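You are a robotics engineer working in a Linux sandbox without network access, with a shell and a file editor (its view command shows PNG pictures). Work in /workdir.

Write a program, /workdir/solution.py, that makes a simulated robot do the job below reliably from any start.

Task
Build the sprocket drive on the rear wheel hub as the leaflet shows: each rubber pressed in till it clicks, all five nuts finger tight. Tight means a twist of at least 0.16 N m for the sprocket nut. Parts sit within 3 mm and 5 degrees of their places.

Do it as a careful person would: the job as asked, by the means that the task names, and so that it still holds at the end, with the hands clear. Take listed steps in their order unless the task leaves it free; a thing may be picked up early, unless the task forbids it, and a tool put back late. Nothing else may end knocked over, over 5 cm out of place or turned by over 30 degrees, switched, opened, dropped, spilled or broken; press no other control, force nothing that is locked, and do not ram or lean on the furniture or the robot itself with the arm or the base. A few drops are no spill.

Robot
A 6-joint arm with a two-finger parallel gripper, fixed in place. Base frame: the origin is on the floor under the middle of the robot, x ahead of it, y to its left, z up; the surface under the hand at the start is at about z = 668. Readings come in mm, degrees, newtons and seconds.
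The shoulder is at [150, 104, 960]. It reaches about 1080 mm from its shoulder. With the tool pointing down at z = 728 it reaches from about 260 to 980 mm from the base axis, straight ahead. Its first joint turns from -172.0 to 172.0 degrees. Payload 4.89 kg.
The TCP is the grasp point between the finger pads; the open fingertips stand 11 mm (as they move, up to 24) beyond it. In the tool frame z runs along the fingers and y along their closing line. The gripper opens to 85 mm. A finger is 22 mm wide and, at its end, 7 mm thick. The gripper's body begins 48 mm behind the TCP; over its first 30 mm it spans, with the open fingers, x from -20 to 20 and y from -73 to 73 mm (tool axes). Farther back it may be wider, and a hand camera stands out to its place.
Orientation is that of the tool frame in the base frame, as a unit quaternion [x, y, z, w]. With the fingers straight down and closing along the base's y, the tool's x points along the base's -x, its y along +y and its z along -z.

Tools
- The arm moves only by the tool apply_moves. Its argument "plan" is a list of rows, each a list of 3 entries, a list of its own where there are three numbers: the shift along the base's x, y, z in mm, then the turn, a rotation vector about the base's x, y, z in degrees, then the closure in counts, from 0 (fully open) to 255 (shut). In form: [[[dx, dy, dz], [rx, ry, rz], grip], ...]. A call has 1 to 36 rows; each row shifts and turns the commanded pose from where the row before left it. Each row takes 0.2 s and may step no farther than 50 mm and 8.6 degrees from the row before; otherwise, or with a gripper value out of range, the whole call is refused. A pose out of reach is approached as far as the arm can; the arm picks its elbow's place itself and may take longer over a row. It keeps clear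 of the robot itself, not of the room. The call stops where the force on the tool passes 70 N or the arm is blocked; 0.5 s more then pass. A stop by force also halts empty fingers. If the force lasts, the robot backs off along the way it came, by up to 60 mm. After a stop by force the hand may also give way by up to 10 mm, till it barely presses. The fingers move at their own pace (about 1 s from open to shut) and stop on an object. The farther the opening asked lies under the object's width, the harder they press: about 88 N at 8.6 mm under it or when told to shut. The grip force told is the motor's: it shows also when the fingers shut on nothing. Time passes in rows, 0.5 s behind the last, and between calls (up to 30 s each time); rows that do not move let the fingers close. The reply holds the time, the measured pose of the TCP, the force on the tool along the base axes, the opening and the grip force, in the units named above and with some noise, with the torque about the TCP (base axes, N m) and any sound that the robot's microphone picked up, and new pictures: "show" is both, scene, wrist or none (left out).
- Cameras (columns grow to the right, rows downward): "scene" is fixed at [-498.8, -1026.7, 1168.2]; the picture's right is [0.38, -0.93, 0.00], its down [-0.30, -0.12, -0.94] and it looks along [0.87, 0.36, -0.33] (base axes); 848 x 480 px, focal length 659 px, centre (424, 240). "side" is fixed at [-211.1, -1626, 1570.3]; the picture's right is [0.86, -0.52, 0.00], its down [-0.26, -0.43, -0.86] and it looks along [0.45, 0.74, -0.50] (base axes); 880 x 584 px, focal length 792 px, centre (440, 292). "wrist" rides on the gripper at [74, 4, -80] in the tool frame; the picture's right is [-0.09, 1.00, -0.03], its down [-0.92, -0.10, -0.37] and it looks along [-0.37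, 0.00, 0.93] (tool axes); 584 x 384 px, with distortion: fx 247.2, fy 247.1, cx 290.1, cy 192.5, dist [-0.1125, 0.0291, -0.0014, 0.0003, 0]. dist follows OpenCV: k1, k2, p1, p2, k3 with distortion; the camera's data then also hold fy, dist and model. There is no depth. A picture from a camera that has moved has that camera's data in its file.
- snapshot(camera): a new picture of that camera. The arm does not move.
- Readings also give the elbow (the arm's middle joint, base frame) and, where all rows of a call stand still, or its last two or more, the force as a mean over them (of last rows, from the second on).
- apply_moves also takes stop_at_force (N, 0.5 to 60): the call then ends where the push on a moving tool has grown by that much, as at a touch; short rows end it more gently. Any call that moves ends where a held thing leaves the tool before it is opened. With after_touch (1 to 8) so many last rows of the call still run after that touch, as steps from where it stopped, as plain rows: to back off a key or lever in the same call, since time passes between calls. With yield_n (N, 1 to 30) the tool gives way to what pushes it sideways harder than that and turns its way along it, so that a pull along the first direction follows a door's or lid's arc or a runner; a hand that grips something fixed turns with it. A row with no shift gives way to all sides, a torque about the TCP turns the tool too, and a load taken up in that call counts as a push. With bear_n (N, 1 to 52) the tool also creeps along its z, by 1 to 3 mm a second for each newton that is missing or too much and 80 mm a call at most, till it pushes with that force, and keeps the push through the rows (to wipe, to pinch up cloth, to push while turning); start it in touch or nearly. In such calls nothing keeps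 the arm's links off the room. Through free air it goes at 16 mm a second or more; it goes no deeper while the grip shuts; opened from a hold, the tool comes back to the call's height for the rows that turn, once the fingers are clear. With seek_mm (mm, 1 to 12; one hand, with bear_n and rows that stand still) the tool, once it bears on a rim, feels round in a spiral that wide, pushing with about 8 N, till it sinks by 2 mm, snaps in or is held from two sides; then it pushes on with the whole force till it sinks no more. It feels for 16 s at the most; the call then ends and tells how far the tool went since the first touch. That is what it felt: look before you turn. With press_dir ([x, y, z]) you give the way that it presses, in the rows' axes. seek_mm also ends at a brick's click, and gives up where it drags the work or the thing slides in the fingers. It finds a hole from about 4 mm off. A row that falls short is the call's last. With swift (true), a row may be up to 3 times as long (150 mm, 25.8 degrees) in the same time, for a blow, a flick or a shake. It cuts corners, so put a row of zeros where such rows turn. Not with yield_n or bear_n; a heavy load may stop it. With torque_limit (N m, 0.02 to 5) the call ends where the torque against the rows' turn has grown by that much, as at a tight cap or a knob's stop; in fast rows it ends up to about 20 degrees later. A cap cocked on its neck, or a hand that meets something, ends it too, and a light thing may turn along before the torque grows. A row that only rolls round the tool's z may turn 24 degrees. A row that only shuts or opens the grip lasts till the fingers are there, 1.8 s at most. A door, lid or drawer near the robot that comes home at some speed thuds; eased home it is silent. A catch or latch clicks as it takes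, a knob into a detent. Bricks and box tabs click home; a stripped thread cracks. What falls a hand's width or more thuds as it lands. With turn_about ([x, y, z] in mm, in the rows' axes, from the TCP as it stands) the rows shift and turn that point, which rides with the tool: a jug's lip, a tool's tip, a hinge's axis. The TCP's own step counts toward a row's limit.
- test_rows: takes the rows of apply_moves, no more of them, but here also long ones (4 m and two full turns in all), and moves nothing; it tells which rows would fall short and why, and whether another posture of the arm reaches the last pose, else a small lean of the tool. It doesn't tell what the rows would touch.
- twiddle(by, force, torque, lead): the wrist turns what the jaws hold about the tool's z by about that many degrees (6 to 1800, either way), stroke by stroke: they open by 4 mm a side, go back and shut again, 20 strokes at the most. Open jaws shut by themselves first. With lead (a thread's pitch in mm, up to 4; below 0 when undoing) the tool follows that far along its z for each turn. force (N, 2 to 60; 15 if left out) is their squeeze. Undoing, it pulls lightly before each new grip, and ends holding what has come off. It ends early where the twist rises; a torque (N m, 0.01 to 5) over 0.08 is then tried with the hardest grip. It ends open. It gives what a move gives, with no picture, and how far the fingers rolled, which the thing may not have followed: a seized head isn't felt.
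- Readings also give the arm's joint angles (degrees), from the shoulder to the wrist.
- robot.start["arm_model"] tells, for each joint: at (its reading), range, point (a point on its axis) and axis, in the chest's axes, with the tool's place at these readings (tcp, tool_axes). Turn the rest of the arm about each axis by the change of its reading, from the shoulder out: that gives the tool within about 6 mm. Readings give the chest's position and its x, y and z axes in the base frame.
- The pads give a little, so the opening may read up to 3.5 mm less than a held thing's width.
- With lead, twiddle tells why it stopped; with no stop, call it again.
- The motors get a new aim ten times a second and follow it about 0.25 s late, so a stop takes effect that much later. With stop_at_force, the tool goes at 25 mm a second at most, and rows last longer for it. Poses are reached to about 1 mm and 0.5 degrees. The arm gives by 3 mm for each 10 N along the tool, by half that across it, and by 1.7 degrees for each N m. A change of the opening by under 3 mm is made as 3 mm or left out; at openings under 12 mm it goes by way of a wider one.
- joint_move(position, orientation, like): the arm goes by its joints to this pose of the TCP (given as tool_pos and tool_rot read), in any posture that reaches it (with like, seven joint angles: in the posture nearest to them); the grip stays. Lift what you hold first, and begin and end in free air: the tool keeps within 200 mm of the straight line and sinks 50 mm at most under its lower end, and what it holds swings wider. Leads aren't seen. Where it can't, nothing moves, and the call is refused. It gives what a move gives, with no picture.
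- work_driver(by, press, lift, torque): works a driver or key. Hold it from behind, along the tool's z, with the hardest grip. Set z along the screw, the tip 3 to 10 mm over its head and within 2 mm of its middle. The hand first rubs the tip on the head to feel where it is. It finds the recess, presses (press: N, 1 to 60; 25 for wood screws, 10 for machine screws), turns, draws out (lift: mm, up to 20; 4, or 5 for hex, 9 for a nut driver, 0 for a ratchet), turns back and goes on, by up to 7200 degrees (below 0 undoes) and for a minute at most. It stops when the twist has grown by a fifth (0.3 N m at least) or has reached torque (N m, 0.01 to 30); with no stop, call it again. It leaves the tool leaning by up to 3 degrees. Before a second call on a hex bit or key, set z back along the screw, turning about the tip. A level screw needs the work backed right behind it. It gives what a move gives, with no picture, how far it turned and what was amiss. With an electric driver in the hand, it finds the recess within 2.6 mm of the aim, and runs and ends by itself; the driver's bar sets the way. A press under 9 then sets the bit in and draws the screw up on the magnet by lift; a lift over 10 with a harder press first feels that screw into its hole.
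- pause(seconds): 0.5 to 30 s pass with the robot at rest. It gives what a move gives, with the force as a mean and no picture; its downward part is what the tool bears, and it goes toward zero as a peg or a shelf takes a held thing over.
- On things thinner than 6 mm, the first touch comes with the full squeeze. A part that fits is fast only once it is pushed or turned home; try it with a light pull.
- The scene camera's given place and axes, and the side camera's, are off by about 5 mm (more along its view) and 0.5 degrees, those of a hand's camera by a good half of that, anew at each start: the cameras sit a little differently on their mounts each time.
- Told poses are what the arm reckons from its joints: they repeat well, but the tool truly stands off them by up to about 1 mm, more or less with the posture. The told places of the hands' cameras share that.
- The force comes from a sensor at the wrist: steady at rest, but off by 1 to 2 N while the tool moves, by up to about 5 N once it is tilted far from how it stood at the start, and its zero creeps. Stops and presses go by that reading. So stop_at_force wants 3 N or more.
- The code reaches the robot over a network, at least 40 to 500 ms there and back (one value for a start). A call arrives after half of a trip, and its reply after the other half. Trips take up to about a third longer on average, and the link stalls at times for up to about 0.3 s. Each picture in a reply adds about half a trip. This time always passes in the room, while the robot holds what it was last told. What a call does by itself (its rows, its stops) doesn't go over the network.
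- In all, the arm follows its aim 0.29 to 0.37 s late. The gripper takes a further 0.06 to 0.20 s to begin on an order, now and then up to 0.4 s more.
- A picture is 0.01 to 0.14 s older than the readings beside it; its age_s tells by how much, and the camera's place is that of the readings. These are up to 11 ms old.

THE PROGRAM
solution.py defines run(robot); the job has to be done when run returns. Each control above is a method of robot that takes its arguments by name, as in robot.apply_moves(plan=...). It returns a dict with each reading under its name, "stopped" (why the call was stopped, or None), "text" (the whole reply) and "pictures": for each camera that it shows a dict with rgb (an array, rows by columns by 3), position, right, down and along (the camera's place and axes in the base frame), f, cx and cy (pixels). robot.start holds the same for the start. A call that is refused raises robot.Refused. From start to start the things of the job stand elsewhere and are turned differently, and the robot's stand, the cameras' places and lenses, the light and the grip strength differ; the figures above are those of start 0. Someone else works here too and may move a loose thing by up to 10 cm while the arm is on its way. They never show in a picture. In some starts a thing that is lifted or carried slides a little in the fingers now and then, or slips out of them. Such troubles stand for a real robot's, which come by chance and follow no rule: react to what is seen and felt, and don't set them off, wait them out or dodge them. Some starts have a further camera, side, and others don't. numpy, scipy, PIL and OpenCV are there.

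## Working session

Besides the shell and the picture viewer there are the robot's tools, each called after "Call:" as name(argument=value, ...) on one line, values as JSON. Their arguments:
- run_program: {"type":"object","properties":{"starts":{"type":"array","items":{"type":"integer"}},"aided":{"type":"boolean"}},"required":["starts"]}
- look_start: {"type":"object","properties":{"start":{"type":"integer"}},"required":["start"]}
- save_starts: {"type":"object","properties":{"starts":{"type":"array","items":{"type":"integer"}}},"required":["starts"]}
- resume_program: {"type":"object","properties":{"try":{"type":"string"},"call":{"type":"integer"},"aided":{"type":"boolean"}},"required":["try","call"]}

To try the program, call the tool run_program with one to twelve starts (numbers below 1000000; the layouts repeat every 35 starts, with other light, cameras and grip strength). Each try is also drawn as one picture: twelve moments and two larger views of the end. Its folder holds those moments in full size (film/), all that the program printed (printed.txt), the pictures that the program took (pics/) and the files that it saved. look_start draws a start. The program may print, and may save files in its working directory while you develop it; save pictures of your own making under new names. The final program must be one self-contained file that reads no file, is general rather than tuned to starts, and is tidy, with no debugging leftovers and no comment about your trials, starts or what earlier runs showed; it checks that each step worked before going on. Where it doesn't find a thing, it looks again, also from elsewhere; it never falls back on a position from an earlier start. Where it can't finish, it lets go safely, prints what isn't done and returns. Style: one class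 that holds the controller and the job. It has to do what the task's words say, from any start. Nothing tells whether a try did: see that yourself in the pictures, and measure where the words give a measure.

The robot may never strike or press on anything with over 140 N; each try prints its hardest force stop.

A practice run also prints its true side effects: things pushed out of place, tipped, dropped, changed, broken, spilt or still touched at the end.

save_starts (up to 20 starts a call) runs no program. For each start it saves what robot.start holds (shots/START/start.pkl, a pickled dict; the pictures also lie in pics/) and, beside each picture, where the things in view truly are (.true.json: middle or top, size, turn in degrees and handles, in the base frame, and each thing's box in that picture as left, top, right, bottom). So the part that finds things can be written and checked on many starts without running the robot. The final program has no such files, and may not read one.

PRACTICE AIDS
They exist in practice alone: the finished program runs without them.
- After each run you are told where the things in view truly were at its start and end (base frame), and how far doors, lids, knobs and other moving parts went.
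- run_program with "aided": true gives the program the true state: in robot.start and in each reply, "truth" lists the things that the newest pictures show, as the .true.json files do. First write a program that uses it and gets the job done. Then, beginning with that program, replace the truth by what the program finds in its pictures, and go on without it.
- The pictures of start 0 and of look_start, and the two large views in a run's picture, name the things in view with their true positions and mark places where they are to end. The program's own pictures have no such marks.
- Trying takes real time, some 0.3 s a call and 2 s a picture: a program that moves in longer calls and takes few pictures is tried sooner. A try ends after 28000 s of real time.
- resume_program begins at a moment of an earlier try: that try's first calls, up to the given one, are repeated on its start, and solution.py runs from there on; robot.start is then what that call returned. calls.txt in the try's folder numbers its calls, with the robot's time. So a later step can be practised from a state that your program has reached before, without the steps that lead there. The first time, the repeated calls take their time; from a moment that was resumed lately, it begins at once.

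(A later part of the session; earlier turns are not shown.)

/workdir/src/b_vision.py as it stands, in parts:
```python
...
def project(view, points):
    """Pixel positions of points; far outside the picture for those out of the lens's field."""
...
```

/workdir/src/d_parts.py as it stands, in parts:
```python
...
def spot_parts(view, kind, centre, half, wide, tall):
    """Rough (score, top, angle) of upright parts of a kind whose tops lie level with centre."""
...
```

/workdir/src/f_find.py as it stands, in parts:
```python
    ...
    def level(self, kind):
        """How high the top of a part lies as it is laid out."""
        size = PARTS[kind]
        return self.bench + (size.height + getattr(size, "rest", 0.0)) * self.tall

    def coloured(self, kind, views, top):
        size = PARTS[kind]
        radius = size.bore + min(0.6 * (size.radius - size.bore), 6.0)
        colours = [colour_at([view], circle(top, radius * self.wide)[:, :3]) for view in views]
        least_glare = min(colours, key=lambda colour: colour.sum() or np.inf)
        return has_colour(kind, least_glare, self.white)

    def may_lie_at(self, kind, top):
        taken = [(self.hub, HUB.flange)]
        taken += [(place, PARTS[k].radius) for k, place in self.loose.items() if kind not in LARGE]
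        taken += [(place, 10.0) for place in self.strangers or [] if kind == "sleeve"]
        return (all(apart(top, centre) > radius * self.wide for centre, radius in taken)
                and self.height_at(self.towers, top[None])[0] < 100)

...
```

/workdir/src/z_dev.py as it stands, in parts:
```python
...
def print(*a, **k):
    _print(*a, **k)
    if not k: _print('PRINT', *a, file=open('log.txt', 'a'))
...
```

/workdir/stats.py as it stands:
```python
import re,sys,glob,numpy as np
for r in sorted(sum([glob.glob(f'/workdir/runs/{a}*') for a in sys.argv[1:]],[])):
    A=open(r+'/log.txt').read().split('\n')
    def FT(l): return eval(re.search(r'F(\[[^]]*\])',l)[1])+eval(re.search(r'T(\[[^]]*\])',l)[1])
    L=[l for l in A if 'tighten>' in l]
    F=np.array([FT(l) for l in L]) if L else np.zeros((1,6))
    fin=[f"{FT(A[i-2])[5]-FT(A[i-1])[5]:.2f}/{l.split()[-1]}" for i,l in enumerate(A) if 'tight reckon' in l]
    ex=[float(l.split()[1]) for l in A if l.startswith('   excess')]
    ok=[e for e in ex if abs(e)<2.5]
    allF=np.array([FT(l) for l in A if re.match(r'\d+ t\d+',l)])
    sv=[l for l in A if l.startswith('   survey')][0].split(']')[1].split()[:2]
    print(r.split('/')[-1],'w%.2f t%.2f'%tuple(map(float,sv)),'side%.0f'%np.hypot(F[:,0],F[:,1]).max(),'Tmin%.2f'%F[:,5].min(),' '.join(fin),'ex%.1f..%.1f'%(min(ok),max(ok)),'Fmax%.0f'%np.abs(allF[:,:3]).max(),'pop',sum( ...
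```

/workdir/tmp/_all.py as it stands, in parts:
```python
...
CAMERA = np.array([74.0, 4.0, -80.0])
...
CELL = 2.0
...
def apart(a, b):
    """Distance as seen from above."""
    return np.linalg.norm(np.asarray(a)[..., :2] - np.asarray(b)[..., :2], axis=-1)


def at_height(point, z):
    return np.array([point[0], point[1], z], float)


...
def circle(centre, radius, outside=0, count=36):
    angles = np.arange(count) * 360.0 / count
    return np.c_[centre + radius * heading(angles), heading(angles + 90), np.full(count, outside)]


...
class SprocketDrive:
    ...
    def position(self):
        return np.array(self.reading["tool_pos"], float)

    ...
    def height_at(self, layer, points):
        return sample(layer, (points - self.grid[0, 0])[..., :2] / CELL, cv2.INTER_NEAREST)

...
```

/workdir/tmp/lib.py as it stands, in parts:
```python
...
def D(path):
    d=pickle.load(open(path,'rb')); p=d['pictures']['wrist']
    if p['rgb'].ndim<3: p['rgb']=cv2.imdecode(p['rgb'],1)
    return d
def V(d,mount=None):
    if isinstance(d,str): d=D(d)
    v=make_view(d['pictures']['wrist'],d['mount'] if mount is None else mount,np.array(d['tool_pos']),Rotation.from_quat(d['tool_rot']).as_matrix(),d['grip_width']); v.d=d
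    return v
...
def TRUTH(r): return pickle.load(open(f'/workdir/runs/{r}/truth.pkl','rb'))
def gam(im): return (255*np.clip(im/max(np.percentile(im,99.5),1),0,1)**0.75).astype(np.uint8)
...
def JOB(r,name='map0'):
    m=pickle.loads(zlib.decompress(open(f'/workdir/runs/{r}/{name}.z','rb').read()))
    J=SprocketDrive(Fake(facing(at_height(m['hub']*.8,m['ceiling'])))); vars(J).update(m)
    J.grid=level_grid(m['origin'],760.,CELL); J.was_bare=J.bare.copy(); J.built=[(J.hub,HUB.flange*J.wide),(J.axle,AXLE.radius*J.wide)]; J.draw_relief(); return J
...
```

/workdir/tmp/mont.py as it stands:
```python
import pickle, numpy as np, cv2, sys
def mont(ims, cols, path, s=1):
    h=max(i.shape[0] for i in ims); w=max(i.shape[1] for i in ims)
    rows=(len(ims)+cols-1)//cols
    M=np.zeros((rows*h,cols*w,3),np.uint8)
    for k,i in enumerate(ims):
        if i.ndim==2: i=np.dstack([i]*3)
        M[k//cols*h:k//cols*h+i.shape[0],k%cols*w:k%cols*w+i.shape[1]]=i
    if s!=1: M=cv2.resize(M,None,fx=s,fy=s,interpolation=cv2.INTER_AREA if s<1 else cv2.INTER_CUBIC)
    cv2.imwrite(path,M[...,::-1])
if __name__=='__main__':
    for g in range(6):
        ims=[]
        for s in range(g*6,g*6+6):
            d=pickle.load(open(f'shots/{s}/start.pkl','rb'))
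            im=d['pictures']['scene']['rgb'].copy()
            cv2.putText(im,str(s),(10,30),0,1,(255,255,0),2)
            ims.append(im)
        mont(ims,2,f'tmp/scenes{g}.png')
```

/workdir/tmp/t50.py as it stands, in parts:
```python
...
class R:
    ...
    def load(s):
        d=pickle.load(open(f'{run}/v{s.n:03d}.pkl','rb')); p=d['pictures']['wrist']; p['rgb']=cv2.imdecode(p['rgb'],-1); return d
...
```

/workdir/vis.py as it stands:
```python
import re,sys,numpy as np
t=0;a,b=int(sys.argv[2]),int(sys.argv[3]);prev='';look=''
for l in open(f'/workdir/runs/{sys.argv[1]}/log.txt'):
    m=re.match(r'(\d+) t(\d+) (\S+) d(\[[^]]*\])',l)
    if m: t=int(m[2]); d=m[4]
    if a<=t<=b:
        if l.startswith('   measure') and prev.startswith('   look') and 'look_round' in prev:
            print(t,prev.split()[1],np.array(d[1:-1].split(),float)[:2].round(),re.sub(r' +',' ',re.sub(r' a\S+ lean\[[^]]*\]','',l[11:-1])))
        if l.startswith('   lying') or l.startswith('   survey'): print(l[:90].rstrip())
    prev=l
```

```bash
cd /workdir/tmp && cat > t53.py <<'EOF'
from lib import *
r='022_start143'; ims=[]
for mp,rg in (('map027',range(9,28)),('map079',range(60,80))):
  J=JOB(r,mp); P=at_height([389,102],J.level('rubber')); print(mp,J.hub,J.bench,J.wide,J.tall,J.height_at(J.towers,P[None]), [h.round() for h in J.hints['rubber'][:10]], J.loose)
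  for n in rg:
    d=D(f'/workdir/runs/{r}/v{n:03d}.pkl')
    if 'survey' not in d['by']: continue
    v=V(d); px=project(v,P[None])[0]
    if 0<px[0]<584 and 0<px[1]<384:
        c=at_height(v.position-v.tool_axes@CAMERA,J.level('rubber'))
        s=[(round(float(s),2),i,J.may_lie_at('rubber',t),J.coloured('rubber',[v],t)) for i,(s,t,_) in enumerate(spot_parts(v,'rubber',c,320,J.wide,J.tall)) if apart(t,P)<8]
        print(n,px,(P-c)[:2],s); im=gam(v.rgb.astype(float)); cv2.circle(im,tuple(px.astype(int)),20,(255,0,0),1); ims.append(im)
  m=np.dstack([J.bare*200,np.minimum(J.towers,255),J.bare*0]).astype(np.uint8); cv2.circle(m,tuple(((P-J.grid[0,0])[:2]/CELL).astype(int)),12,(0,0,255),2)
  if mp=='map027': m0=m
mont(ims[:2]+[cv2.resize(m0,(584,584))]+ims[2:4]+[cv2.resize(m,(584,584))],3,'m.png',1)
EOF
python3 t53.py
```

```text
map027 [713.48   9.22 883.53] 808.8275990760562 1.0147278465285583 1.0986071927390788 [0.] [array([578.,  16., 835.], dtype=float32), array([618., 275., 835.], dtype=float32), array([519., 157., 835.], dtype=float32), array([620., 452., 835.], dtype=float32), array([ 646., -460.,  835.], dtype=float32), array([ 592., -162.,  835.], dtype=float32), array([ 554., -400.,  835.], dtype=float32), array([ 622., -389.,  835.], dtype=float32), array([826., -43., 835.], dtype=float32), array([ 637., -383.,  835.], dtype=float32)] {'carrier': array([758.49, 283.43, 864.86], dtype=float32), 'sprocket': array([ 798.88, -200.13,  831.57], dtype=float32)}
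11 [341.07  85.68] [  2.48 130.7 ] [(0.74, 2, np.True_, np.True_)]
12 [237.63 151.26] [ 45.45 -62.1 ] [(0.71, 3, np.True_, np.True_)]
24 [129.36 339.93] [-375.5    45.71] []
27 [419.13 333.47] [-371.94  143.72] []
map079 [713.48   9.22 883.53] 808.3718267997281 1.0147278465285583 1.0986071927390788 [0.] [array([ 647., -458.,  835.], dtype=float32), array([ 623., -389.,  835.], dtype=float32), array([ 554., -400.,  835.], dtype=float32), array([756.,  93., 835.], dtype=float32), array([799.,  44., 835.], dtype=float32), array([799., -24., 835.], dtype=float32), array([827., -40., 835.], dtype=float32), array([790.,   3., 835.], dtype=float32), array([751.,  76., 835.], dtype=float32), array([388., 101., 835.], dtype=float32)] {'carrier': array([759.72, 283.73, 864.4 ], dtype=float32), 'sprocket': array([ 799.79, -200.4 ,  831.11], dtype=float32)}
63 [322.03 104.84] [ 1.58 90.21] [(0.78, 1, np.True_, np.True_)]
64 [213.88 154.4 ] [ 67.21 -94.74] [(0.74, 1, np.True_, np.True_)]
76 [106.56 326.96] [-369.59   38.53] []
78 [568.05  28.04] [-279.59  146.31] [(0.66, 4, np.True_, np.True_)]
79 [398.36 344.28] [-378.55  137.73] []
```

View /workdir/tmp/m.png

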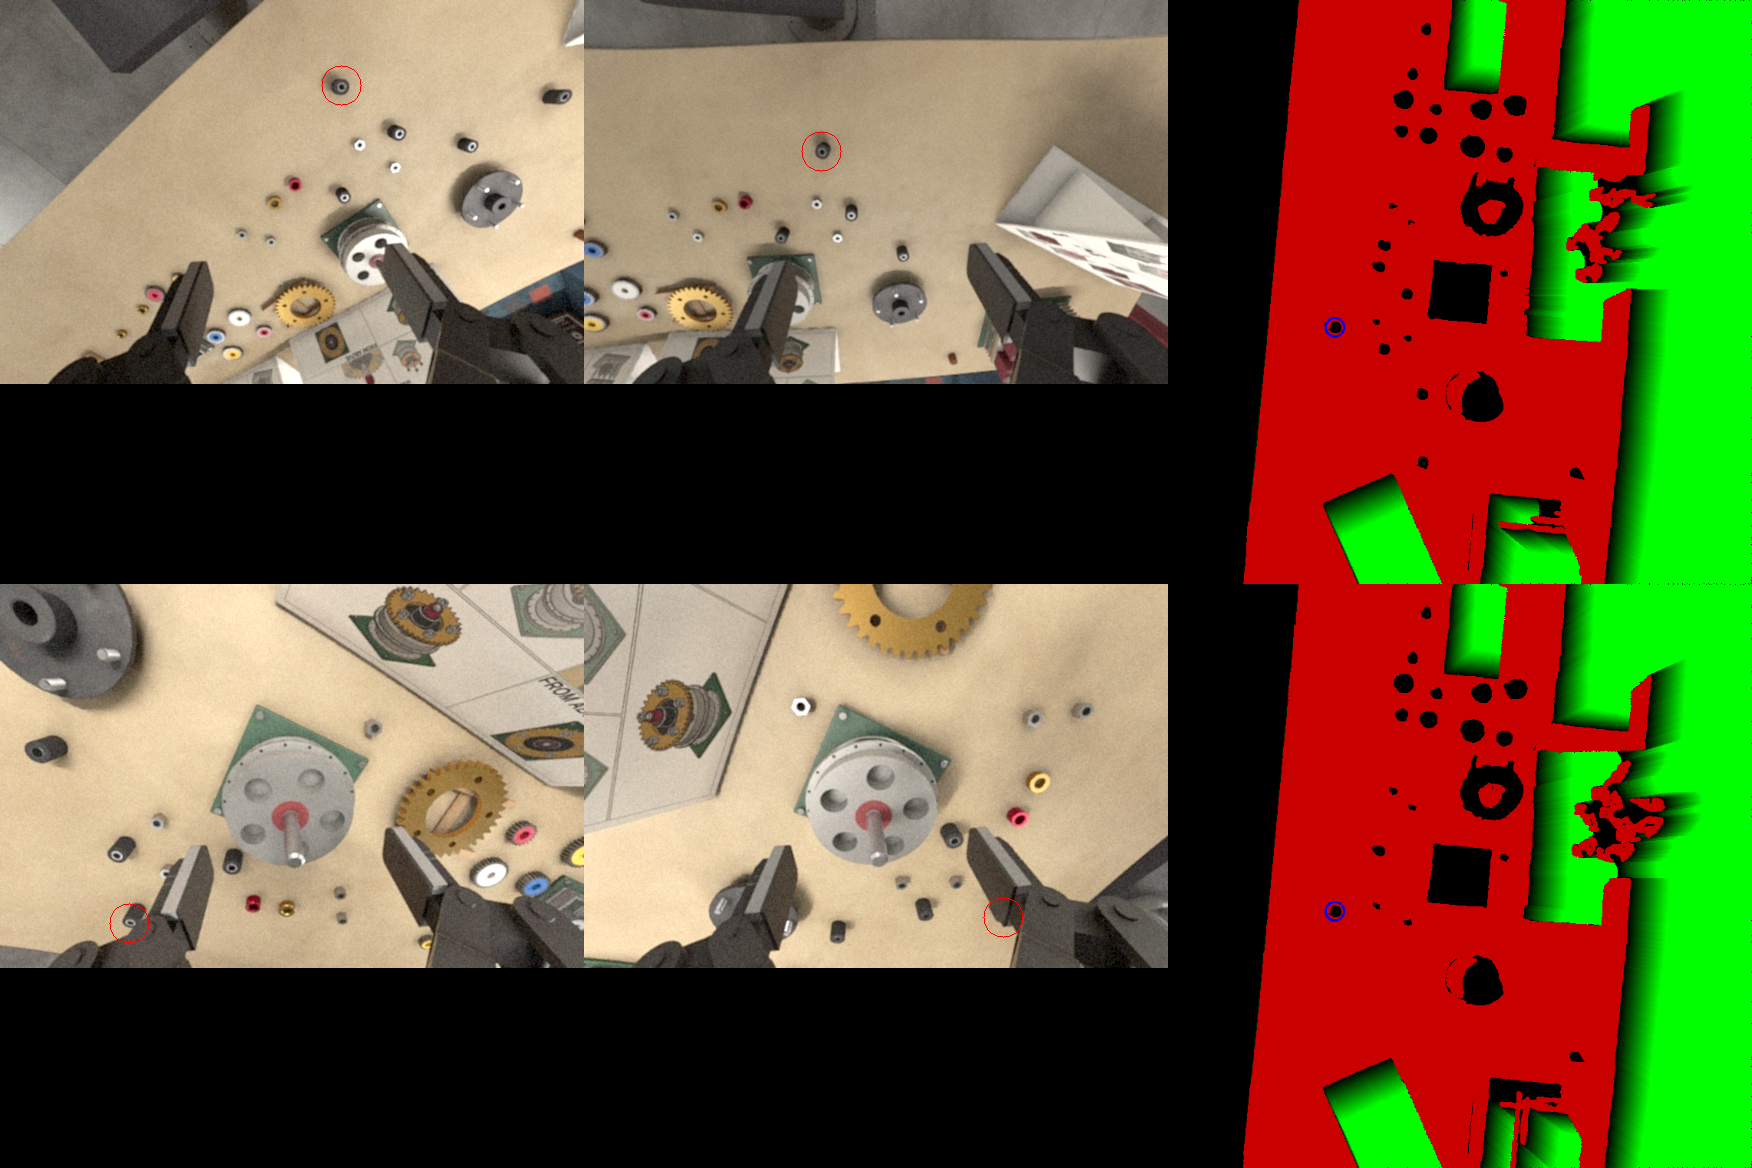

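```bash
cd /workdir && python3 vis.py 022_start143 460 1800 | cut -c1-120; cd tmp; cat > t54.py <<'EOF'
from lib import *
r='022_start143'
for mp in ('map027','map079','map183'):
  J=JOB(r,mp); P=at_height([389,102],J.level('rubber'))
  print(mp,[(i,h[:2].round()) for i,h in enumerate(J.hints['rubber']) if apart(h,P)<10], len(J.hints['rubber']))
  print([tuple((h-J.hub)[:2].round().astype(int).tolist()) for h in J.hints['rubber'][:20]])
EOF
python3 t54.py
```

```text
480 v049 [ -68. -469.] rubber q0.32 d[ -56.34 -466.24 -45.57] 
492 v051 [-122. -171.] rubber q0.26 d[-124.2 -180.47 -54.21] 
503 v053 [-159. -410.] rubber q0.53 d[-149.2 -416.05 -56.45] 
513 v055 [ -92. -398.] rubber q0.49 d[ -84.74 -409.01 -45.83] 
527 v057 [113. -53.] rubber q0.30 d[115.39 -49.81 -54.78] 
539 v059 [ -76. -392.] rubber q0.48 d[ -84.65 -408.6 -49.1 ] 
552 v061 [ 66. -64.] rubber q0.13 d[ 70.27 -63.18 -52.29] 
   survey [713.48   9.22 883.53] 1.0147278465285583 1.0986071927390788 808.3718267997281 [
646 v081 [ 29. 535.] rubber q0.00 d[122.24 609.54 -48.79] 
683 v087 [ 187. -127.] rubber q0.02 d[ 349.96 -166.28 -44.92] 
   lying rubber (np.float64(0.16920814978907403), array([1184.78, -167.79,  821.26]), np.f
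713 v093 [  57. -276.] rubber q0.13 d[ 51.35 -274.84 -52.51] 
   lying rubber (np.float64(0.2632045097176919), array([ 762.88, -271.1 ,  821.26]), np.fl
770 v103 [189. -83.] rubber q0.00 d[372.8 -99.14 -48.79] 
807 v109 [-0.  0.] rubber q0.00 d[ 0. 0. -48.79] 
   lying rubber (np.float64(0.15571292622747626), array([701.45, -57.46, 821.26]), np.floa
908 v122 [42. 83.] rubber q0.11 d[ 55.35 76.17 -49.71] 
979 v131 [85. 35.] rubber q0.00 d[ 85.11 34.47 -48.79] 
   lying rubber (np.float64(0.18504733471117626), array([893.14,  55.14, 821.26]), np.floa
1053 v140 [ 85. -33.] rubber q0.00 d[ 85.73 -33.18 -48.79] 
1121 v149 [ 28. 535.] rubber q0.09 d[165.27 642.05 -49.19] 
1134 v151 [192. -64.] rubber q0.00 d[296.54 -70.96 -48.79] 
   lying rubber (np.float64(0.17298937753577845), array([900.31, -75.84, 821.26]), np.floa
1170 v157 [-106. -179.] rubber q0.36 d[-118.54 -174.77 -51.94] 
   survey [713.48   9.22 883.53] 1.0147278465285583 1.0986071927390788 808.3718267997281 [
1306 v185 [ 182. -147.] rubber q0.00 d[ 344.56 -172.11 -48.79] 
1317 v187 [186.  80.] rubber q0.06 d[430. 116.41 -48.44] 
1329 v189 [ 189. -153.] rubber q0.00 d[ 411.42 -191.12 -48.79] 
1339 v191 [181. -53.] rubber q0.00 d[180.82 -53.08 -48.79] 
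   lying rubber (np.float64(0.18610876599962123), array([893.3 ,  51.49, 821.26]), np.floa
   lying rubber (np.float64(0.17244480076029728), array([ 901.85, -107.32,  821.26]), np.f
1403 v201 [-0.  0.] rubber q0.00 d[ 0. 0. -48.79] 
   lying rubber (np.float64(0.17670543398939353), array([704.74, -58.56, 821.26]), np.floa
1493 v214 [-122. -173.] rubber q0.26 d[-118.58 -173.38 -48.27] 
1548 v224 [ -61. -471.] rubber q0.36 d[ -54.72 -466.39 -44.31] 
1578 v230 [-160. -412.] rubber q0.46 d[-149.28 -416.14 -53.45] 
1592 v232 [48. 75.] rubber q0.12 d[ 64.02 71.11 -49.1 ] 
   lying rubber (np.float64(0.17935686123220312), array([893.42,  49.06, 821.26]), np.floa
1659 v241 [ -88. -405.] rubber q0.49 d[ -84.23 -408.2 -47.66] 
   lying rubber (np.float64(0.21847736194154654), array([ 747.83, -388.7 ,  821.26]), np.f
1691 v247 [-70.  63.] rubber q0.11 d[-75.91 57.45 -48.4 ] 
1780 v260 [ 185. -197.] rubber q0.06 d[ 213.22 -200.42 -49.55] 
   lying rubber (np.float64(0.17843118808794867), array([ 905.96, -108.61,  821.26]), np.f
map027 [(11, array([392., 100.], dtype=float32))] 54
[(-136, 7), (-95, 266), (-195, 148), (-93, 443), (-68, -469), (-122, -171), (-160, -410), (-92, -399), (113, -53), (-76, -392), (66, -63), (-322, 91), (108, -38), (-129, 122), (46, -470), (-204, 82), (-172, -218), (-128, -184), (-81, 58), (24, -377)]
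map079 [(9, array([388., 101.], dtype=float32))] 47
[(-67, -468), (-90, -398), (-159, -409), (42, 83), (85, 34), (86, -33), (114, -49), (76, -6), (37, 67), (-325, 92), (67, -62), (49, -468), (54, 73), (-130, 121), (-17, 84), (-205, 81), (-77, -1), (-64, -75), (-123, -168), (-171, -216)]
map183 [(13, array([388., 103.], dtype=float32))] 49
[(-123, -173), (-62, -471), (-161, -411), (48, 75), (-88, -405), (-70, 63), (78, -17), (92, 26), (114, -50), (-84, 9), (84, 41), (-9, 90), (72, -63), (-326, 94), (-129, 122), (51, -466), (-171, -213), (76, 15), (-211, 81), (-21, -73)]
```

```bash
cd /workdir; ls runs; for r in runs/01[5-9]* runs/02*; do echo -n "$r $(ls $r | grep -c '^v') $(ls $r | grep map | tr '\n' ' ') $(ls $r | grep truth); "; done; df -h . | tail -1; cat src/g_grasp.py src/h_job.py
```

```text
003_start3
004_start3
005_start3
006_start0
006_start20
006_start34
006_start7
007_start3
008_start3
009_start3
010_start18
010_start5
011_start0
011_start11
011_start20
011_start24
011_start28
011_start31
011_start34
011_start7
012_start0
012_start5
013_start5
014_start18
014_start3
014_start31
014_start34
015_start1
015_start11
015_start18
015_start2
015_start24
015_start31
015_start34
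015_start7
016_start1
016_start11
016_start18
016_start24
017_start4
017_start6
017_start8
017_start9
018_start10
018_start12
018_start4
018_start9
019_start10
019_start12
019_start13
019_start4
020_start119
020_start120
020_start121
020_start122
020_start124
020_start125
020_start126
020_start127
020_start128
021_start121
021_start124
021_start130
021_start131
021_start132
021_start133
022_start134
022_start135
022_start137
022_start138
022_start139
022_start140
022_start143
022_start145
runs/015_start1 142 map018.z map094.z map122.z  truth.pkl; runs/015_start11 103 map017.z  truth.pkl; runs/015_start18 118 map020.z map070.z map098.z  truth.pkl; runs/015_start2 98 map017.z  truth.pkl; runs/015_start24 70 map020.z  truth.pkl; runs/015_start31 135 map017.z map119.z  truth.pkl; runs/015_start34 84 map018.z  truth.pkl; runs/015_start7 97 map018.z  truth.pkl; runs/016_start1 130 map022.z  truth.pkl; runs/016_start11 138 map021.z  truth.pkl; runs/016_start18 282 map024.z map076.z map236.z map272.z  truth.pkl; runs/016_start24 384 map024.z map092.z map194.z map340.z map380.z  truth.pkl; runs/017_start4 61 map022.z  truth.pkl; runs/017_start6 134 map022.z  truth.pkl; runs/017_start8 105 map021.z  truth.pkl; runs/017_start9 106 map021.z map086.z map100.z  truth.pkl; runs/018_start10 68 map021.z  truth.pkl; runs/018_start12 72 map022.z  truth.pkl; runs/018_start4 109 map022.z map087.z map104.z  truth.pkl; runs/018_start9 100 map021.z  truth.pkl; runs/019_start10 160 map021.z  truth.pkl; runs/019_start12 168 map022.z  truth.pkl; runs/019_start13 146 map021.z  truth.pkl; runs/019_start4 174 map022.z  truth.pkl; runs/020_start119 92 map022.z  truth.pkl; runs/020_start120 94 map022.z  truth.pkl; runs/020_start121 23 map021.z  truth.pkl; runs/020_start122 161 map021.z map120.z  truth.pkl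; runs/020_start124 21 map021.z  truth.pkl; runs/020_start125 125 map021.z map108.z  truth.pkl; runs/020_start126 123 map022.z  truth.pkl; runs/020_start127 84 map022.z  truth.pkl; runs/020_start128 256 map022.z map123.z map201.z  truth.pkl; runs/021_start121 100 map027.z  truth.pkl; runs/021_start124 94 map027.z  truth.pkl; runs/021_start130 97 map028.z  truth.pkl; runs/021_start131 98 map027.z  truth.pkl; runs/021_start132 94 map028.z  truth.pkl; runs/021_start133 101 map027.z  truth.pkl; runs/022_start134 91 map027.z  ; runs/022_start135 93 map027.z  ; runs/022_start137 96 map027.z  ; runs/022_start138 89 map027.z  ; runs/022_start139 89 map028.z  ; runs/022_start140 96 map030.z  ; runs/022_start143 268 map027.z map079.z map183.z  ; runs/022_start145 93 map028.z  ; /dev/vda        252G  6.2G   75G   8% /
    # ------------------------------------------------------------ taking and putting down

    def grasp_pose(self, part, yaw, tilt, aside=0.0):
        """The pose for a grip across a part's middle, or so far aside of it along the closing line."""
        size = PARTS[part.kind]
        foot = part.top[2] - size.height * self.tall
        tips = max(foot + size.grip * self.tall - 0.2 * abs(tilt), (self.bench if aside else foot) + 1.0)
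        low = at_height(part.top + aside * heading(yaw + 90), tips)
        return pinch_pose(low, (part.top[2] - low[2]) / 2, yaw, tilt, size.width * self.wide)

    def best_pose(self, poses, body, extra=lambda pose: 0.0, rise=45.0):
        """Of these poses, the one that is clearest of things and can be reached from above."""
        yaw = self.pose[3]
        poses = [pose for pose in poses if in_reach(pose) and in_reach(raised(pose, rise))]
        if not poses:
            raise RuntimeError("the place is out of reach")
        return min(poses, key=lambda p: self.crowding(p, body) + extra(p) + 0.01 * abs(p[3] - yaw))

    def suits(self, part, pose, tilts):
        """Whether a part taken in this pose can go straight to its place."""
        return pose[4] in tilts and (part.kind != "nut" or abs(wrap(pose[3] - part.angle - 30, 60)) < 5)

    def plan_grasp(self, part, tilts):
        """The best pose in which to take a part. The sprocket is taken by its wall."""
        def awkwardness(pose):
            eye = pose[:3] + 45 * UP + attitude(*pose[3:]) @ CAMERA
            poor_view = max(pose[4] - 23.0, 0.0) + 200.0 * hidden(part.top[None], eye, solids)[0]
            failures = sum(all(abs(pose - other) < (40, 40, 40, 35, 12)) for other in self.failed)
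            regrasp = not self.suits(part, pose, tilts)
            return 0.4 * abs(pose[4]) + poor_view + 150.0 * failures + 35.0 * regrasp

        solids = [(*solid[:4], solid[4] + 8) for solid in self.solids if solid[4] > 50]
        asides = 54.5 * self.wide * np.array([-1, 1] if part.kind == "sprocket" else [0])
        choices = product(part.angle + np.arange(-360, 360, 10), range(-45, 46, 5), asides)
        poses = [self.grasp_pose(part, *choice) for choice in choices]
        return self.best_pose(poses, hand_points(PARTS[part.kind].width * self.wide + 12), awkwardness)

    def hold(self, part, tilt):
        """Notes how a part, as just seen, sits in the hand, and the tilt at which it is upright."""
        size = PARTS[part.kind]
        half, axes = UP * size.height * self.tall / 2, attitude(self.pose[3], tilt)
        middle = (part.top - half - self.position) @ self.axes
        underside = np.vstack([circle(-half, share * size.radius * self.wide, count=24)[:, :3]
                               for share in (0.1, 0.4, 0.7, 1.0)])
        self.held = Record(kind=part.kind, angle=part.angle - self.pose[3], tilt=tilt,
                           top=middle + half @ axes, points=middle + underside @ axes)

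    def carrying(self, foot, yaw):
        """The pose that has the middle of the held part's underside at foot."""
        top = foot + UP * PARTS[self.held.kind].height * self.tall
        return np.r_[top - attitude(yaw, self.held.tilt) @ self.held.top, yaw, self.held.tilt]

    def seize(self, part, pose, tilt, spare=12.0):
        """Feels its way down to a pose and grips the part there."""
        size = PARTS[part.kind]
        width = size.width * self.wide
        self.opening = width + spare
        self.settle(np.r_[at_height(pose, self.position[2]), pose[3:]])
        if self.feel(self.position[2] - pose[2], 5.0, pace=2.0):
            if self.position[2] > pose[2] + 2.5 + 0.2 * abs(pose[4]):
                raise RuntimeError(f"the hand met something on its way down to the {part.kind}")
            self.follow([raised(self.pose, 1.5)])
        self.grip(width - 12)
        give = 8.0 if part.kind in ("rubber", "sprocket") else 3.5
        if self.reading["finger_force"] < 8 or not -give < self.reading["grip_width"] - width < 6:
            self.grip(width + 12)
            raise RuntimeError(f"the fingers did not close on the {part.kind}")
        part.top -= self.axes[:, 1] * ((pose[:3] - self.position) @ self.axes[:, 1])
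        self.hold(part, tilt)
        self.hints[part.kind] = [place for place in self.hints[part.kind] if apart(place, part.top) > 15]
        self.was_bare |= apart(self.grid, part.top) < size.radius * self.wide + 4
        self.loose.pop(part.kind, None)
        self.draw_relief(without=part)

    def pick(self, part, tilts):
        """Comes over a part, looks whether it is still there, and grips it."""
        self.draw_relief(without=part)
        pose = self.plan_grasp(part, tilts)
        self.draw_relief()
        self.opening = PARTS[part.kind].width * self.wide + 24
        self.failed.append(pose)
        self.travel(raised(pose, 45.0))
        if not self.stuck:
            before, part = part, self.measure(part.kind, [self.look()], part.top, 8.0)
            if part.quality < 0.45:
                raise RuntimeError(f"the {part.kind} is no longer where it was")
            pose[:3] += part.top - before.top
        self.seize(part, pose, pose[4], 22.0 if self.stuck and part.kind not in LARGE else 12.0)
        self.failed.pop()
        return self.suits(part, pose, tilts)

    def lay_down(self, part):
        """Lays a part that stands on its head on its side, from where it can be stood up."""
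        yaws = part.angle + 30 + np.arange(-360, 360, 60 if part.kind == "nut" else 20)
        tilt = self.tip_over(part, [self.grasp_pose(part, *choice) for choice in product(yaws, TIPPING)])
        self.fallen[part.kind] = -np.sign(tilt) * heading(self.pose[3])

    def stand_up(self, part):
        """Stands a lying part up, on its foot if it is known which end that is."""
        size = PARTS[part.kind]
        low, depth = at_height(part.top, self.bench + 1.5), size.radius * self.wide - 1.5
        self.tip_over(part, [pinch_pose(low, depth, yaw, tilt, size.width * self.wide)
                             for yaw, tilt in product(part.angle + np.arange(-360, 360, 180), TIPPING)
                             if tilt * heading(yaw) @ self.fallen[part.kind] <= 0])
        self.fallen[part.kind] = np.zeros(3)

    def tip_over(self, part, poses):
        """Takes a part with the hand leaning one way and puts it down leaning the other way.

        Gives the first of the two tilts.
        """
        self.opening = PARTS[part.kind].width * self.wide + 12
        self.draw_relief(without=part)
        pose = self.best_pose(poses, hand_points(self.opening), lambda p: -5.0 * abs(TIPPING[p[4]] - p[4]))
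        self.draw_relief()
        self.travel(raised(pose, 45.0))
        self.seize(part, pose, TIPPING[pose[4]])
        self.put_down()
        return pose[4]

    def release(self):
        width, self.held = PARTS[self.held.kind].width * self.wide, None
        self.grip(width + 9)

    def put_down(self):
        """Stands the held part on a free spot within easy reach."""
        kind, self.stuck = self.held.kind, None
        spot = self.free_spot(PARTS[kind].radius * self.wide, self.position)
        poses = [self.carrying(spot + 15 * UP, yaw) for yaw in range(-300, 300, 15)]
        self.travel(self.best_pose(poses, self.body(self.reading["grip_width"] + 9)))
        self.feel(24.0, 5.0)
        self.release()
        self.hints[kind].insert(0, spot)
        self.bare &= apart(self.grid, spot) > PARTS[kind].radius * self.wide
        if kind in LARGE:
            self.loose[kind] = spot
        self.draw_relief()

    def take(self, kind, mouth, swing):
        """Takes a part so that the hand can bring it over mouth, and turn by swing each way there."""
        size = PARTS[kind]
        tips = mouth + UP * (size.grip * self.tall + HOVER + 4)
        yaw = facing(tips)[3]
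        least = next((tilt for tilt in range(0, 30, 5)
                      if all(in_reach(pinch_pose(tips, 5.0, yaw + by, tilt, size.width * self.wide))
                             for by in (-swing, swing))), 30)
        tilts = range(least or -35, 31, 5) if kind in LARGE else [least]
        for _ in range(4):
            part = self.stuck or self.locate(kind)
            self.hints[kind].insert(0, part.top)
            if part.inverted:
                self.lay_down(part)
            elif self.pick(part, tilts):
                return
            else:
                self.put_down()
        raise RuntimeError(f"no fitting grip on the {kind} was found")

    def hover_over(self, mouth, yaws):
        """Brings the held part over mouth and measures anew how it sits. Gives the hand's yaw."""
        poses = [self.carrying(mouth + HOVER * UP, yaw) for yaw in yaws]
        pose = self.best_pose(poses, hand_points(self.reading["grip_width"]), rise=0.0)
        self.travel(pose)
        kind, top = self.held.kind, self.position + self.axes @ self.held.top
        slack = dict(rise=3.0, lean=3.0) if kind in LARGE else {}
        part = self.measure(kind, [self.look()], top, 10.0, **slack)
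        plain = part.quality > (0.3 if slack else 0.4)
        if (not plain or np.hypot(*part.lean) > 3) if slack else (plain and apart(part.top, top) > 2.8):
            raise RuntimeError(f"the {kind} has shifted in the fingers")
        if plain and kind != "rubber":    # a rubber is squeezed out of round
            self.hold(part, pose[4])
        return pose[3]

    def offers(self, mouth, yaw):
        """Holds the part just over mouth, and each further time a little more shifted and turned."""
        wiggle = 3.5 if self.held.kind == "rubber" else 0.4
        for count in range(10):
            off = 0.6 * np.sqrt(count)
            foot = mouth + off * heading(137.5 * count) + 3 * UP
            self.settle(self.carrying(foot, yaw + wiggle * off * (-1) ** count))
            yield count

    def insert(self, mouth, yaw, depth):
        """Lowers the held part from mouth by depth and lets it go."""
        force = 18.0 if self.held.kind == "rubber" else 7.0
        for count in self.offers(mouth, yaw):
            self.feel(depth + 7, force + min(count, 5), pace=2.0)
            if self.carrying(mouth, yaw)[2] - self.position[2] > depth - min(8.0, 0.5 * depth):
                return self.release()
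        raise RuntimeError(f"the {self.held.kind} would not go into its place")

    # ------------------------------------------------------------ the leaflet's steps

    def seat(self, kind, place):
        """The middle of a part's top when it is home."""
        return at_height(place, self.hub[2] + PARTS[kind].seat * self.tall)

    def studs(self, centre):
        """Where the mounted carrier's studs stand: midway between the pockets."""
        return five(centre, STUDS.pitch * self.wide, self.pocket + 36)

    def bulk(self, kind, place):
        """Top and radius of the cylinders that make up a part when it is home."""
        size, top = PARTS[kind], self.seat(kind, place)
        if kind != "carrier":
            return [(top, size.radius * self.wide)]
        plate, tips = (top + UP * (z - size.height) * self.tall for z in (size.disc, size.studs))
        studs = [(tip, STUDS.hole * self.wide) for tip in self.studs(tips)]
        return studs + [(plate, size.radius * self.wide), (top, size.width / 2 * self.wide)]

    def may_be_in(self, kind, place):
        """Whether a part that has slipped out of the fingers may have dropped into this place."""
        reach = 2 * HUB.radius * self.wide if kind == "rubber" else 4.0
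        return kind in self.lost and apart(self.lost[kind], place) < reach

    def press(self, point, opening, force, start=25.0):
        """Presses the fingertips on a point, till it clicks or with this force.

        Gives how much higher than the point the surface then stands.
        """
        if self.reading["grip_width"] < OPEN - 5:
            self.travel(self.lifted(self.pose, self.body(self.opening)))
        self.opening = opening
        poses = [pinch_pose(point + UP, 0.3, yaw, tilt, opening)
                 for yaw in range(-300, 300, 10) for tilt in range(0, 30, 5)]
        pose = self.best_pose(poses, hand_points(opening), lambda p: 200.0 * p[4], rise=start)
        self.travel(raised(pose, start))
        self.settle(raised(pose, start))
        unloaded = self.push
        self.feel(start + 7, 5.0, pace=2.0)
        for _ in range(10):
            allowed = force if self.position[2] < pose[2] + 6 else min(force, 15.0)
            lacking = allowed - (self.push - unloaded)
            if self.clicked or lacking < 4 or self.position[2] < pose[2] - 6:
                break
            self.rise(-min(lacking, 12.0) / 2.5)
        excess = self.position[2] - pose[2] + 1
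        self.rise(5 + (self.push - unloaded) / 2)
        return excess

    def press_home(self, kind, place):
        """Presses a part down in its place. Gives by how much it is then felt too high."""
        top = self.seat(kind, place)
        if kind == "rubber":
            heights = [self.press(top, 0.0, 60.0)]
        elif kind == "nut":
            heights = [self.press(top, 0.0, 5.0)]
        elif kind == "sprocket":
            heights = [self.press(p, 0.0, 8.0) for p in five(top, 50 * self.wide, self.pocket)[::2]]
        else:
            heights = [self.press(top, 2 * AXLE.radius * self.wide + 3, 12.0, self.axle[2] - top[2] + 18)]
        return max(heights, key=abs)

    def hemmed_in(self, part):
        """Whether the finished drive would leave too little room to take a part from straight above."""
        self.built.append((self.seat("carrier", self.hub), PARTS["sprocket"].radius * self.wide))
        self.draw_relief(without=part)
        self.built.pop()
        pose = self.plan_grasp(part, [0])
        return not self.suits(part, pose, [0]) or self.crowding(pose, hand_points(40.0)) > 60

    def make_room(self):
        """Moves aside the nuts and the spacer that lie too near the hub to be taken later."""
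        for kind in ("nut", "spacer"):
            for place in [place for place in self.hints[kind][:8] if apart(place, self.hub) < 165]:
                part = self.visit(kind, place)
                if part and self.hemmed_in(part):
                    self.pick(part, range(-45, 46, 5))
                    self.put_down()
                self.draw_relief()

    def slide_on(self, kind, place):
        """Puts the sleeve or the spacer on the axle."""
        size, mouth = PARTS[kind], place + UP * AXLE.height * self.tall
        self.take(kind, mouth, 20.0)
        yaw = self.hover_over(mouth, range(-300, 300, 10))
        self.insert(mouth, yaw, (AXLE.height - size.seat + size.height) * self.tall)

    def put_rubber(self, kind, pocket):
        self.take(kind, pocket, 40.0)
        across = bearing(pocket - self.hub) + np.add.outer(np.arange(-360, 361, 180), [-20, 0, 20])
        self.insert(pocket, self.hover_over(pocket, across.ravel()), (PARTS[kind].grip - 2) * self.tall)

    def put_wheel(self, kind, place):
        """Puts the carrier's pins into the rubbers, or the sprocket's holes over the studs."""
        size = PARTS[kind]
        entry = STUDS.height if kind == "sprocket" else AXLE.height - size.pins
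        mouth = place + UP * entry * self.tall
        self.take(kind, mouth, 40.0)
        aligned = wrap(self.pocket + 36 - self.held.angle, 72)
        yaw = self.hover_over(mouth, aligned + np.arange(-288, 289, 72))
        depth = (entry - size.seat + size.height) * self.tall
        if kind == "sprocket":
            depth -= 0.2 * abs(self.held.tilt)
        self.insert(mouth, yaw + wrap(self.pocket + 36 - self.held.angle - yaw, 72), depth)

    def stroke(self, nut, yaw, by, lead=0.0, **limits):
        """Turns the hand from yaw clockwise round a nut, sinking by lead for each turn."""
        rate = 8.0 if nut.tilt else 22.0
        poses = [np.r_[nut.top - UP * lead * angle / 360 - attitude(yaw - angle, nut.tilt) @ nut.offset,
                       yaw - angle, nut.tilt]
                 for angle in np.linspace(0, by, int(abs(by) / (rate - 0.7)) + 2)[1:]]
        self.follow(poses, rate=rate, **limits)

    def start_nut(self, stud, yaw, by):
        """Turns the held nut onto a stud's first thread, so that it withstands a pull."""
        unloaded = self.push
        for _ in self.offers(stud, yaw):
            self.feel(9.0, 6.0)
            nut = Record(top=self.position + self.axes @ self.held.top - 1.5 * UP,
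                         offset=self.held.top, tilt=self.held.tilt, turned=by)
            self.stroke(nut, yaw, by, STUDS.lead * self.tall, torque_limit=0.2)
            self.rise(5.0 + max(self.push - unloaded, 0.0) / 2)
            if self.push < unloaded - 3.0:
                self.rise((self.push - unloaded) / 2)
                nut.top, self.held = self.position + self.axes @ nut.offset, None
                return nut
        raise RuntimeError("the nut would not start on its stud")

    def nip_up(self, nut, last, aim):
        """Turns the gripped nut on in short steps, till the twist is aim or the hand's yaw is last.

        Tells whether the nut has forced the pads apart before that.
        """
        shut = self.reading["grip_width"]
        for _ in range(40):
            by = min(self.pose[3] - last, 16.0, 3 + 45 * (aim - self.twist))
            if by < 3 or self.reading["grip_width"] > shut + 0.8:
                break
            lever, sink = self.axes @ nut.offset, UP * STUDS.lead * self.tall * by / 360
            self.send([((lever - turn(-by * UP) @ lever - sink) / 2, -by * UP / 2)] * 2 + [STILL])
        return self.reading["grip_width"] > shut + 0.8

    def tighten(self, nut, yaw, by):
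        """Runs a started nut down, in strokes from yaw, till it takes the finger-tight twist.

        The last turns go in short steps, because a stop would turn the nut back a little.
        """
        width, lead = PARTS["nut"].width * self.wide, STUDS.lead * self.tall
        aim, forced = TWIST.aim, False
        for _ in range(4500 // by):
            loaded = self.twist
            self.grip(width + 9)
            if loaded - self.twist > (TWIST.least if forced else TWIST.enough):
                self.turned.append(nut.turned)
                return
            if loaded > aim:
                aim = self.twist + TWIST.aim
            back = 60 * ((yaw - self.pose[3] + 5) // 60)
            first = yaw if abs(self.pose[3] + back - yaw) < 2 else self.pose[3] + back
            self.stroke(nut, first - back, -back)
            self.grip(width - 12)
            loose = min(min(self.turned, default=1700.0) - 120 - nut.turned, by + first - yaw)
            if loose > 30:
                self.stroke(nut, first, loose, lead, torque_limit=0.15)
            forced = self.nip_up(nut, yaw - by, aim)
            nut.turned += first - self.pose[3]
            nut.top = nut.top - UP * lead * (first - self.pose[3]) / 360
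        raise LookupError("a nut did not get tight")

    def put_nut(self, kind, place):
        """Screws a nut on. One that drops onto the stud's tip is gripped again right there."""
        size, stud = PARTS[kind], place + UP * STUDS.height * self.tall
        self.take(kind, stud, 75.0)
        yaws = [yaw for yaw in range(-300, 300, 2) if in_reach(self.carrying(stud + HOVER * UP, yaw))]
        by = 60 * ((yaws[-1] - yaws[0] - 4) // 60)
        yaw, tilt = (yaws[0] + yaws[-1] + by) / 2, self.held.tilt
        try:
            nut = self.start_nut(stud, self.hover_over(stud, [yaw]), by)
        except RuntimeError:
            if self.held or not self.may_be_in(kind, stud):
                raise
            part = Record(kind=kind, top=stud + UP * (size.height * self.tall - 1.5), angle=0.0)
            pose = self.grasp_pose(part, yaw, tilt)
            self.grip(size.width * self.wide + 12)
            self.follow([raised(pose, 15.0)])
            self.seize(part, pose, tilt)
            nut = self.start_nut(stud, yaw, by)
        self.attempt(self.tighten, nut, yaw, by)

    # ------------------------------------------------------------ the whole job

    def attempt(self, step, *arguments):
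        """Runs a step till it works. LookupError means that the job cannot go on."""
        for _ in range(7):
            try:
                if self.held:
                    self.put_down()
                return step(*arguments)
            except (RuntimeError, self.robot.Refused) as trouble:
                print(f"Trying again: {trouble}.")
        raise LookupError("the same step went wrong again and again")

    def bring(self, kind, place):
        """Brings a part to its place. One that drops right over it may get there by itself."""
        steps = {"sleeve": self.slide_on, "rubber": self.put_rubber, "carrier": self.put_wheel,
                 "sprocket": self.put_wheel, "nut": self.put_nut, "spacer": self.slide_on}
        try:
            steps[kind](kind, place)
        except RuntimeError as trouble:
            if kind == "nut" or not (self.stuck or self.may_be_in(kind, place)):
                raise
            print(f"Feeling for the {kind} in its place: {trouble}.")

    def mount_part(self, kind, place):
        """Puts a part on and checks by touch that it is home. One that sticks is taken again."""
        below, self.clicked = self.built, False
        for count in range(6):
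            if count or kind != "rubber" or not self.may_be_in(kind, place):
                self.attempt(self.bring, kind, place)
            self.built, self.stuck = below + self.bulk(kind, place), None
            self.draw_relief()
            for _ in range(2):
                excess = self.attempt(self.press_home, kind, place)
                if abs(excess) < 2.5:
                    self.missing[kind] -= self.clicked or kind != "rubber"
                    self.hints[kind] = [top for top in self.hints[kind] if self.may_lie_at(kind, top)]
                    return
            print(f"The {kind} is {'too high' if excess > 0 else 'not felt'} in its place.")
            if excess > 0 and kind == "nut":
                return
            self.travel(self.lifted(self.pose, self.body(self.opening)))
            self.built = below
            self.fallen.setdefault(kind, np.zeros(3))
            if excess > 0:
                self.stuck = Record(kind=kind, top=self.seat(kind, place) + excess * UP,
                                    angle=self.pocket + 36, inverted=False)
            else:
                self.hints[kind].insert(0, place)
        raise LookupError(f"the {kind} would not stay in its place")

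    def build(self):
        """Mounts the parts in the leaflet's order, the nuts crosswise."""
        self.attempt(self.measure_workplace)
        self.mount_part("sleeve", self.hub)
        for pocket in five(self.hub, HUB.pitch * self.wide, self.pocket):
            self.mount_part("rubber", pocket)
        self.attempt(self.make_room)
        self.mount_part("carrier", self.hub)
        self.mount_part("sprocket", self.hub)
        for stud in self.studs(self.hub)[[0, 2, 4, 1, 3]]:
            self.mount_part("nut", stud)
        self.mount_part("spacer", self.hub)

    def withdraw(self):
        """Lets go of whatever the hand has, and takes it well clear of the work."""
        if self.reading["finger_force"] > 3:
            self.grip(self.reading["grip_width"] + 9)
        self.travel(drawn_in(raised(self.lifted(self.pose, self.body(self.opening)), 100.0)))

    def work(self):
        for stage in (self.build, lambda: self.attempt(self.withdraw)):
            try:
                stage()
            except LookupError as trouble:
                print(f"Stopped: {trouble}.")
        left = [f"{count} x {kind}" for kind, count in self.missing.items() if count]
        print("Not home: " + ", ".join(left) if left else "The sprocket drive is built.")


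def run(robot):
    SprocketDrive(robot).work()
```

Call:
save_starts(starts=[134,135,137,138,139,140,143,145])

```text
shots/134: start.pkl, pics/000_scene.true.json, pics/000_wrist.true.json, pics/000_side.true.json
shots/135: start.pkl, pics/000_scene.true.json, pics/000_wrist.true.json, pics/000_side.true.json
shots/137: start.pkl, pics/000_scene.true.json, pics/000_wrist.true.json, pics/000_side.true.json
shots/138: start.pkl, pics/000_scene.true.json, pics/000_wrist.true.json, pics/000_side.true.json
shots/139: start.pkl, pics/000_scene.true.json, pics/000_wrist.true.json, pics/000_side.true.json
shots/140: start.pkl, pics/000_scene.true.json, pics/000_wrist.true.json, pics/000_side.true.json
shots/143: start.pkl, pics/000_scene.true.json, pics/000_wrist.true.json, pics/000_side.true.json
shots/145: start.pkl, pics/000_scene.true.json, pics/000_wrist.true.json, pics/000_side.true.json
```

```bash
cd /workdir && python3 stats.py 022 2>&1 | cut -c1-260; ls shots/143 shots/143/*; python3 -c "
import pickle
t=pickle.load(open('runs/021_start121/truth.pkl','rb')); print(len(t), t[0])"
```

```text
022_start134 w1.00 t1.09 side6 Tmin-0.03 0.37/1.22 0.33/1.13 0.40/1.02 0.39/1.12 0.38/1.01 ex-0.3..0.5 Fmax43 pop 0 stops 0 offers 9 5
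022_start135 w0.99 t1.09 side4 Tmin-0.03 0.38/0.78 0.35/0.66 0.37/0.57 0.38/0.17 0.37/0.67 ex-0.4..0.2 Fmax53 pop 0 stops 0 offers 10 5
022_start137 w1.09 t1.05 side4 Tmin0.00 0.35/0.75 0.37/0.15 0.41/0.64 0.34/0.45 0.41/0.26 ex-0.9..-0.1 Fmax22 pop 0 stops 0 offers 11 5
022_start138 w1.06 t1.15 side6 Tmin-0.02 0.33/-0.03 0.37/0.37 0.35/0.96 0.34/1.15 0.35/-0.33 ex-0.7..-0.0 Fmax45 pop 0 stops 0 offers 10 5
022_start139 w1.12 t1.02 side6 Tmin-0.14 0.30/0.89 0.40/0.24 0.46/0.85 0.45/0.45 0.39/1.04 ex-1.4..0.4 Fmax17 pop 0 stops 0 offers 9 5
022_start140 w1.02 t0.96 side10 Tmin-0.01 0.36/-0.83 0.33/0.69 0.44/0.67 0.34/0.57 0.40/0.96 ex-0.4..0.3 Fmax26 pop 0 stops 0 offers 12 5
022_start143 w1.01 t1.10 side0 Tmin0.00  ex-0.2..0.1 Fmax37 pop 0 stops 0 offers 7 0
022_start145 w1.12 t1.01 side7 Tmin-0.04 0.41/0.79 0.39/0.80 0.42/1.07 0.35/0.08 0.37/1.57 ex-0.6..0.9 Fmax11 pop 0 stops 0 offers 9 5
shots/143/start.pkl

shots/143:
pics
start.pkl

shots/143/pics:
000_scene.json
000_scene.png
000_scene.true.json
000_side.json
000_side.png
000_side.true.json
000_wrist.json
000_wrist.png
000_wrist.true.json
14 {'name': 'distance sleeve', 'centre': [260.0, 611.0, 777.0], 'size': [30.0, 28.0, 12.0], 'yaw': 148.0, 'tilt': 0, 'foot_top_z': [771.0, 783.0]}
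```

```bash
cd /workdir/tmp && python3 -c "
import json; d=json.load(open('/workdir/shots/143/pics/000_side.true.json')); print(type(d), d if isinstance(d,dict) and len(str(d))<300 else str(d)[:400])"
cat > t55.py <<'EOF'
from lib import *
import os
from multiprocessing import Pool
def truth(r):
    if os.path.exists(f'/workdir/runs/{r}/truth.pkl'): return TRUTH(r)
    s=r.split('start')[1]; L=[]
    for f in glob.glob(f'/workdir/shots/{s}/pics/*.true.json'):
        d=json.load(open(f)); L+=d if isinstance(d,list) else next(v for v in d.values() if isinstance(v,list))
    return L
def one(r):
    cv2.setNumThreads(1)
    mp=sorted(os.path.basename(f)[:-2] for f in glob.glob(f'/workdir/runs/{r}/map*.z'))[0]; J=JOB(r,mp)
    found={k:[] for k in ('sleeve','rubber','nut','spacer')}
    for n in range(5,int(mp[3:])+1):
        d=D(f'/workdir/runs/{r}/v{n:03d}.pkl')
        if 'survey' not in d['by']: continue
        v=V(d)
        for kind in found:
            c=at_height(v.position-v.tool_axes@CAMERA,J.level(kind)); reach=min(320,v.position[2]-c[2])
            found[kind]+=[(float(s),t,n) for s,t,_ in spot_parts(v,kind,c,reach,J.wide,J.tall) if s>0.4 and J.may_lie_at(kind,t) and J.coloured(kind,[v],t)]
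    return dict(r=r,mp=mp,found=found,truth=truth(r),bare=np.packbits(J.bare),shape=J.bare.shape,g0=J.grid[0,0].copy(),hub=J.hub,wide=J.wide,tall=J.tall)
R=[os.path.basename(p) for p in sorted(glob.glob('/workdir/runs/01[69]_*')+glob.glob('/workdir/runs/017_start[689]')+glob.glob('/workdir/runs/02*'))]
with Pool(2) as p: out=p.map(one,R,1)
pickle.dump(out,open('sight.pkl','wb')); print(len(out))
EOF
time python3 t55.py
```

```text
<class 'dict'> {'time_s': 0.0, 'things': [{'name': 'distance sleeve', 'centre': [518.0, -111.0, 813.0], 'size': [29.0, 27.0, 11.0], 'yaw': 57.0, 'tilt': 0, 'foot_top_z': [808.0, 819.0], 'box': [456, 511, 467, 525]}, {'name': 'sprocket carrier', 'centre': [756.0, 283.0, 836.0], 'size': [134.0, 134.0, 56.0], 'yaw': 144.0, 'tilt': 0, 'foot_top_z': [808.0, 864.0], 'box': [401, 337, 446, 378]}, {'name': 'rear sprocke
34
real	1m48.863s
user	3m27.383s
sys	0m7.105s
```

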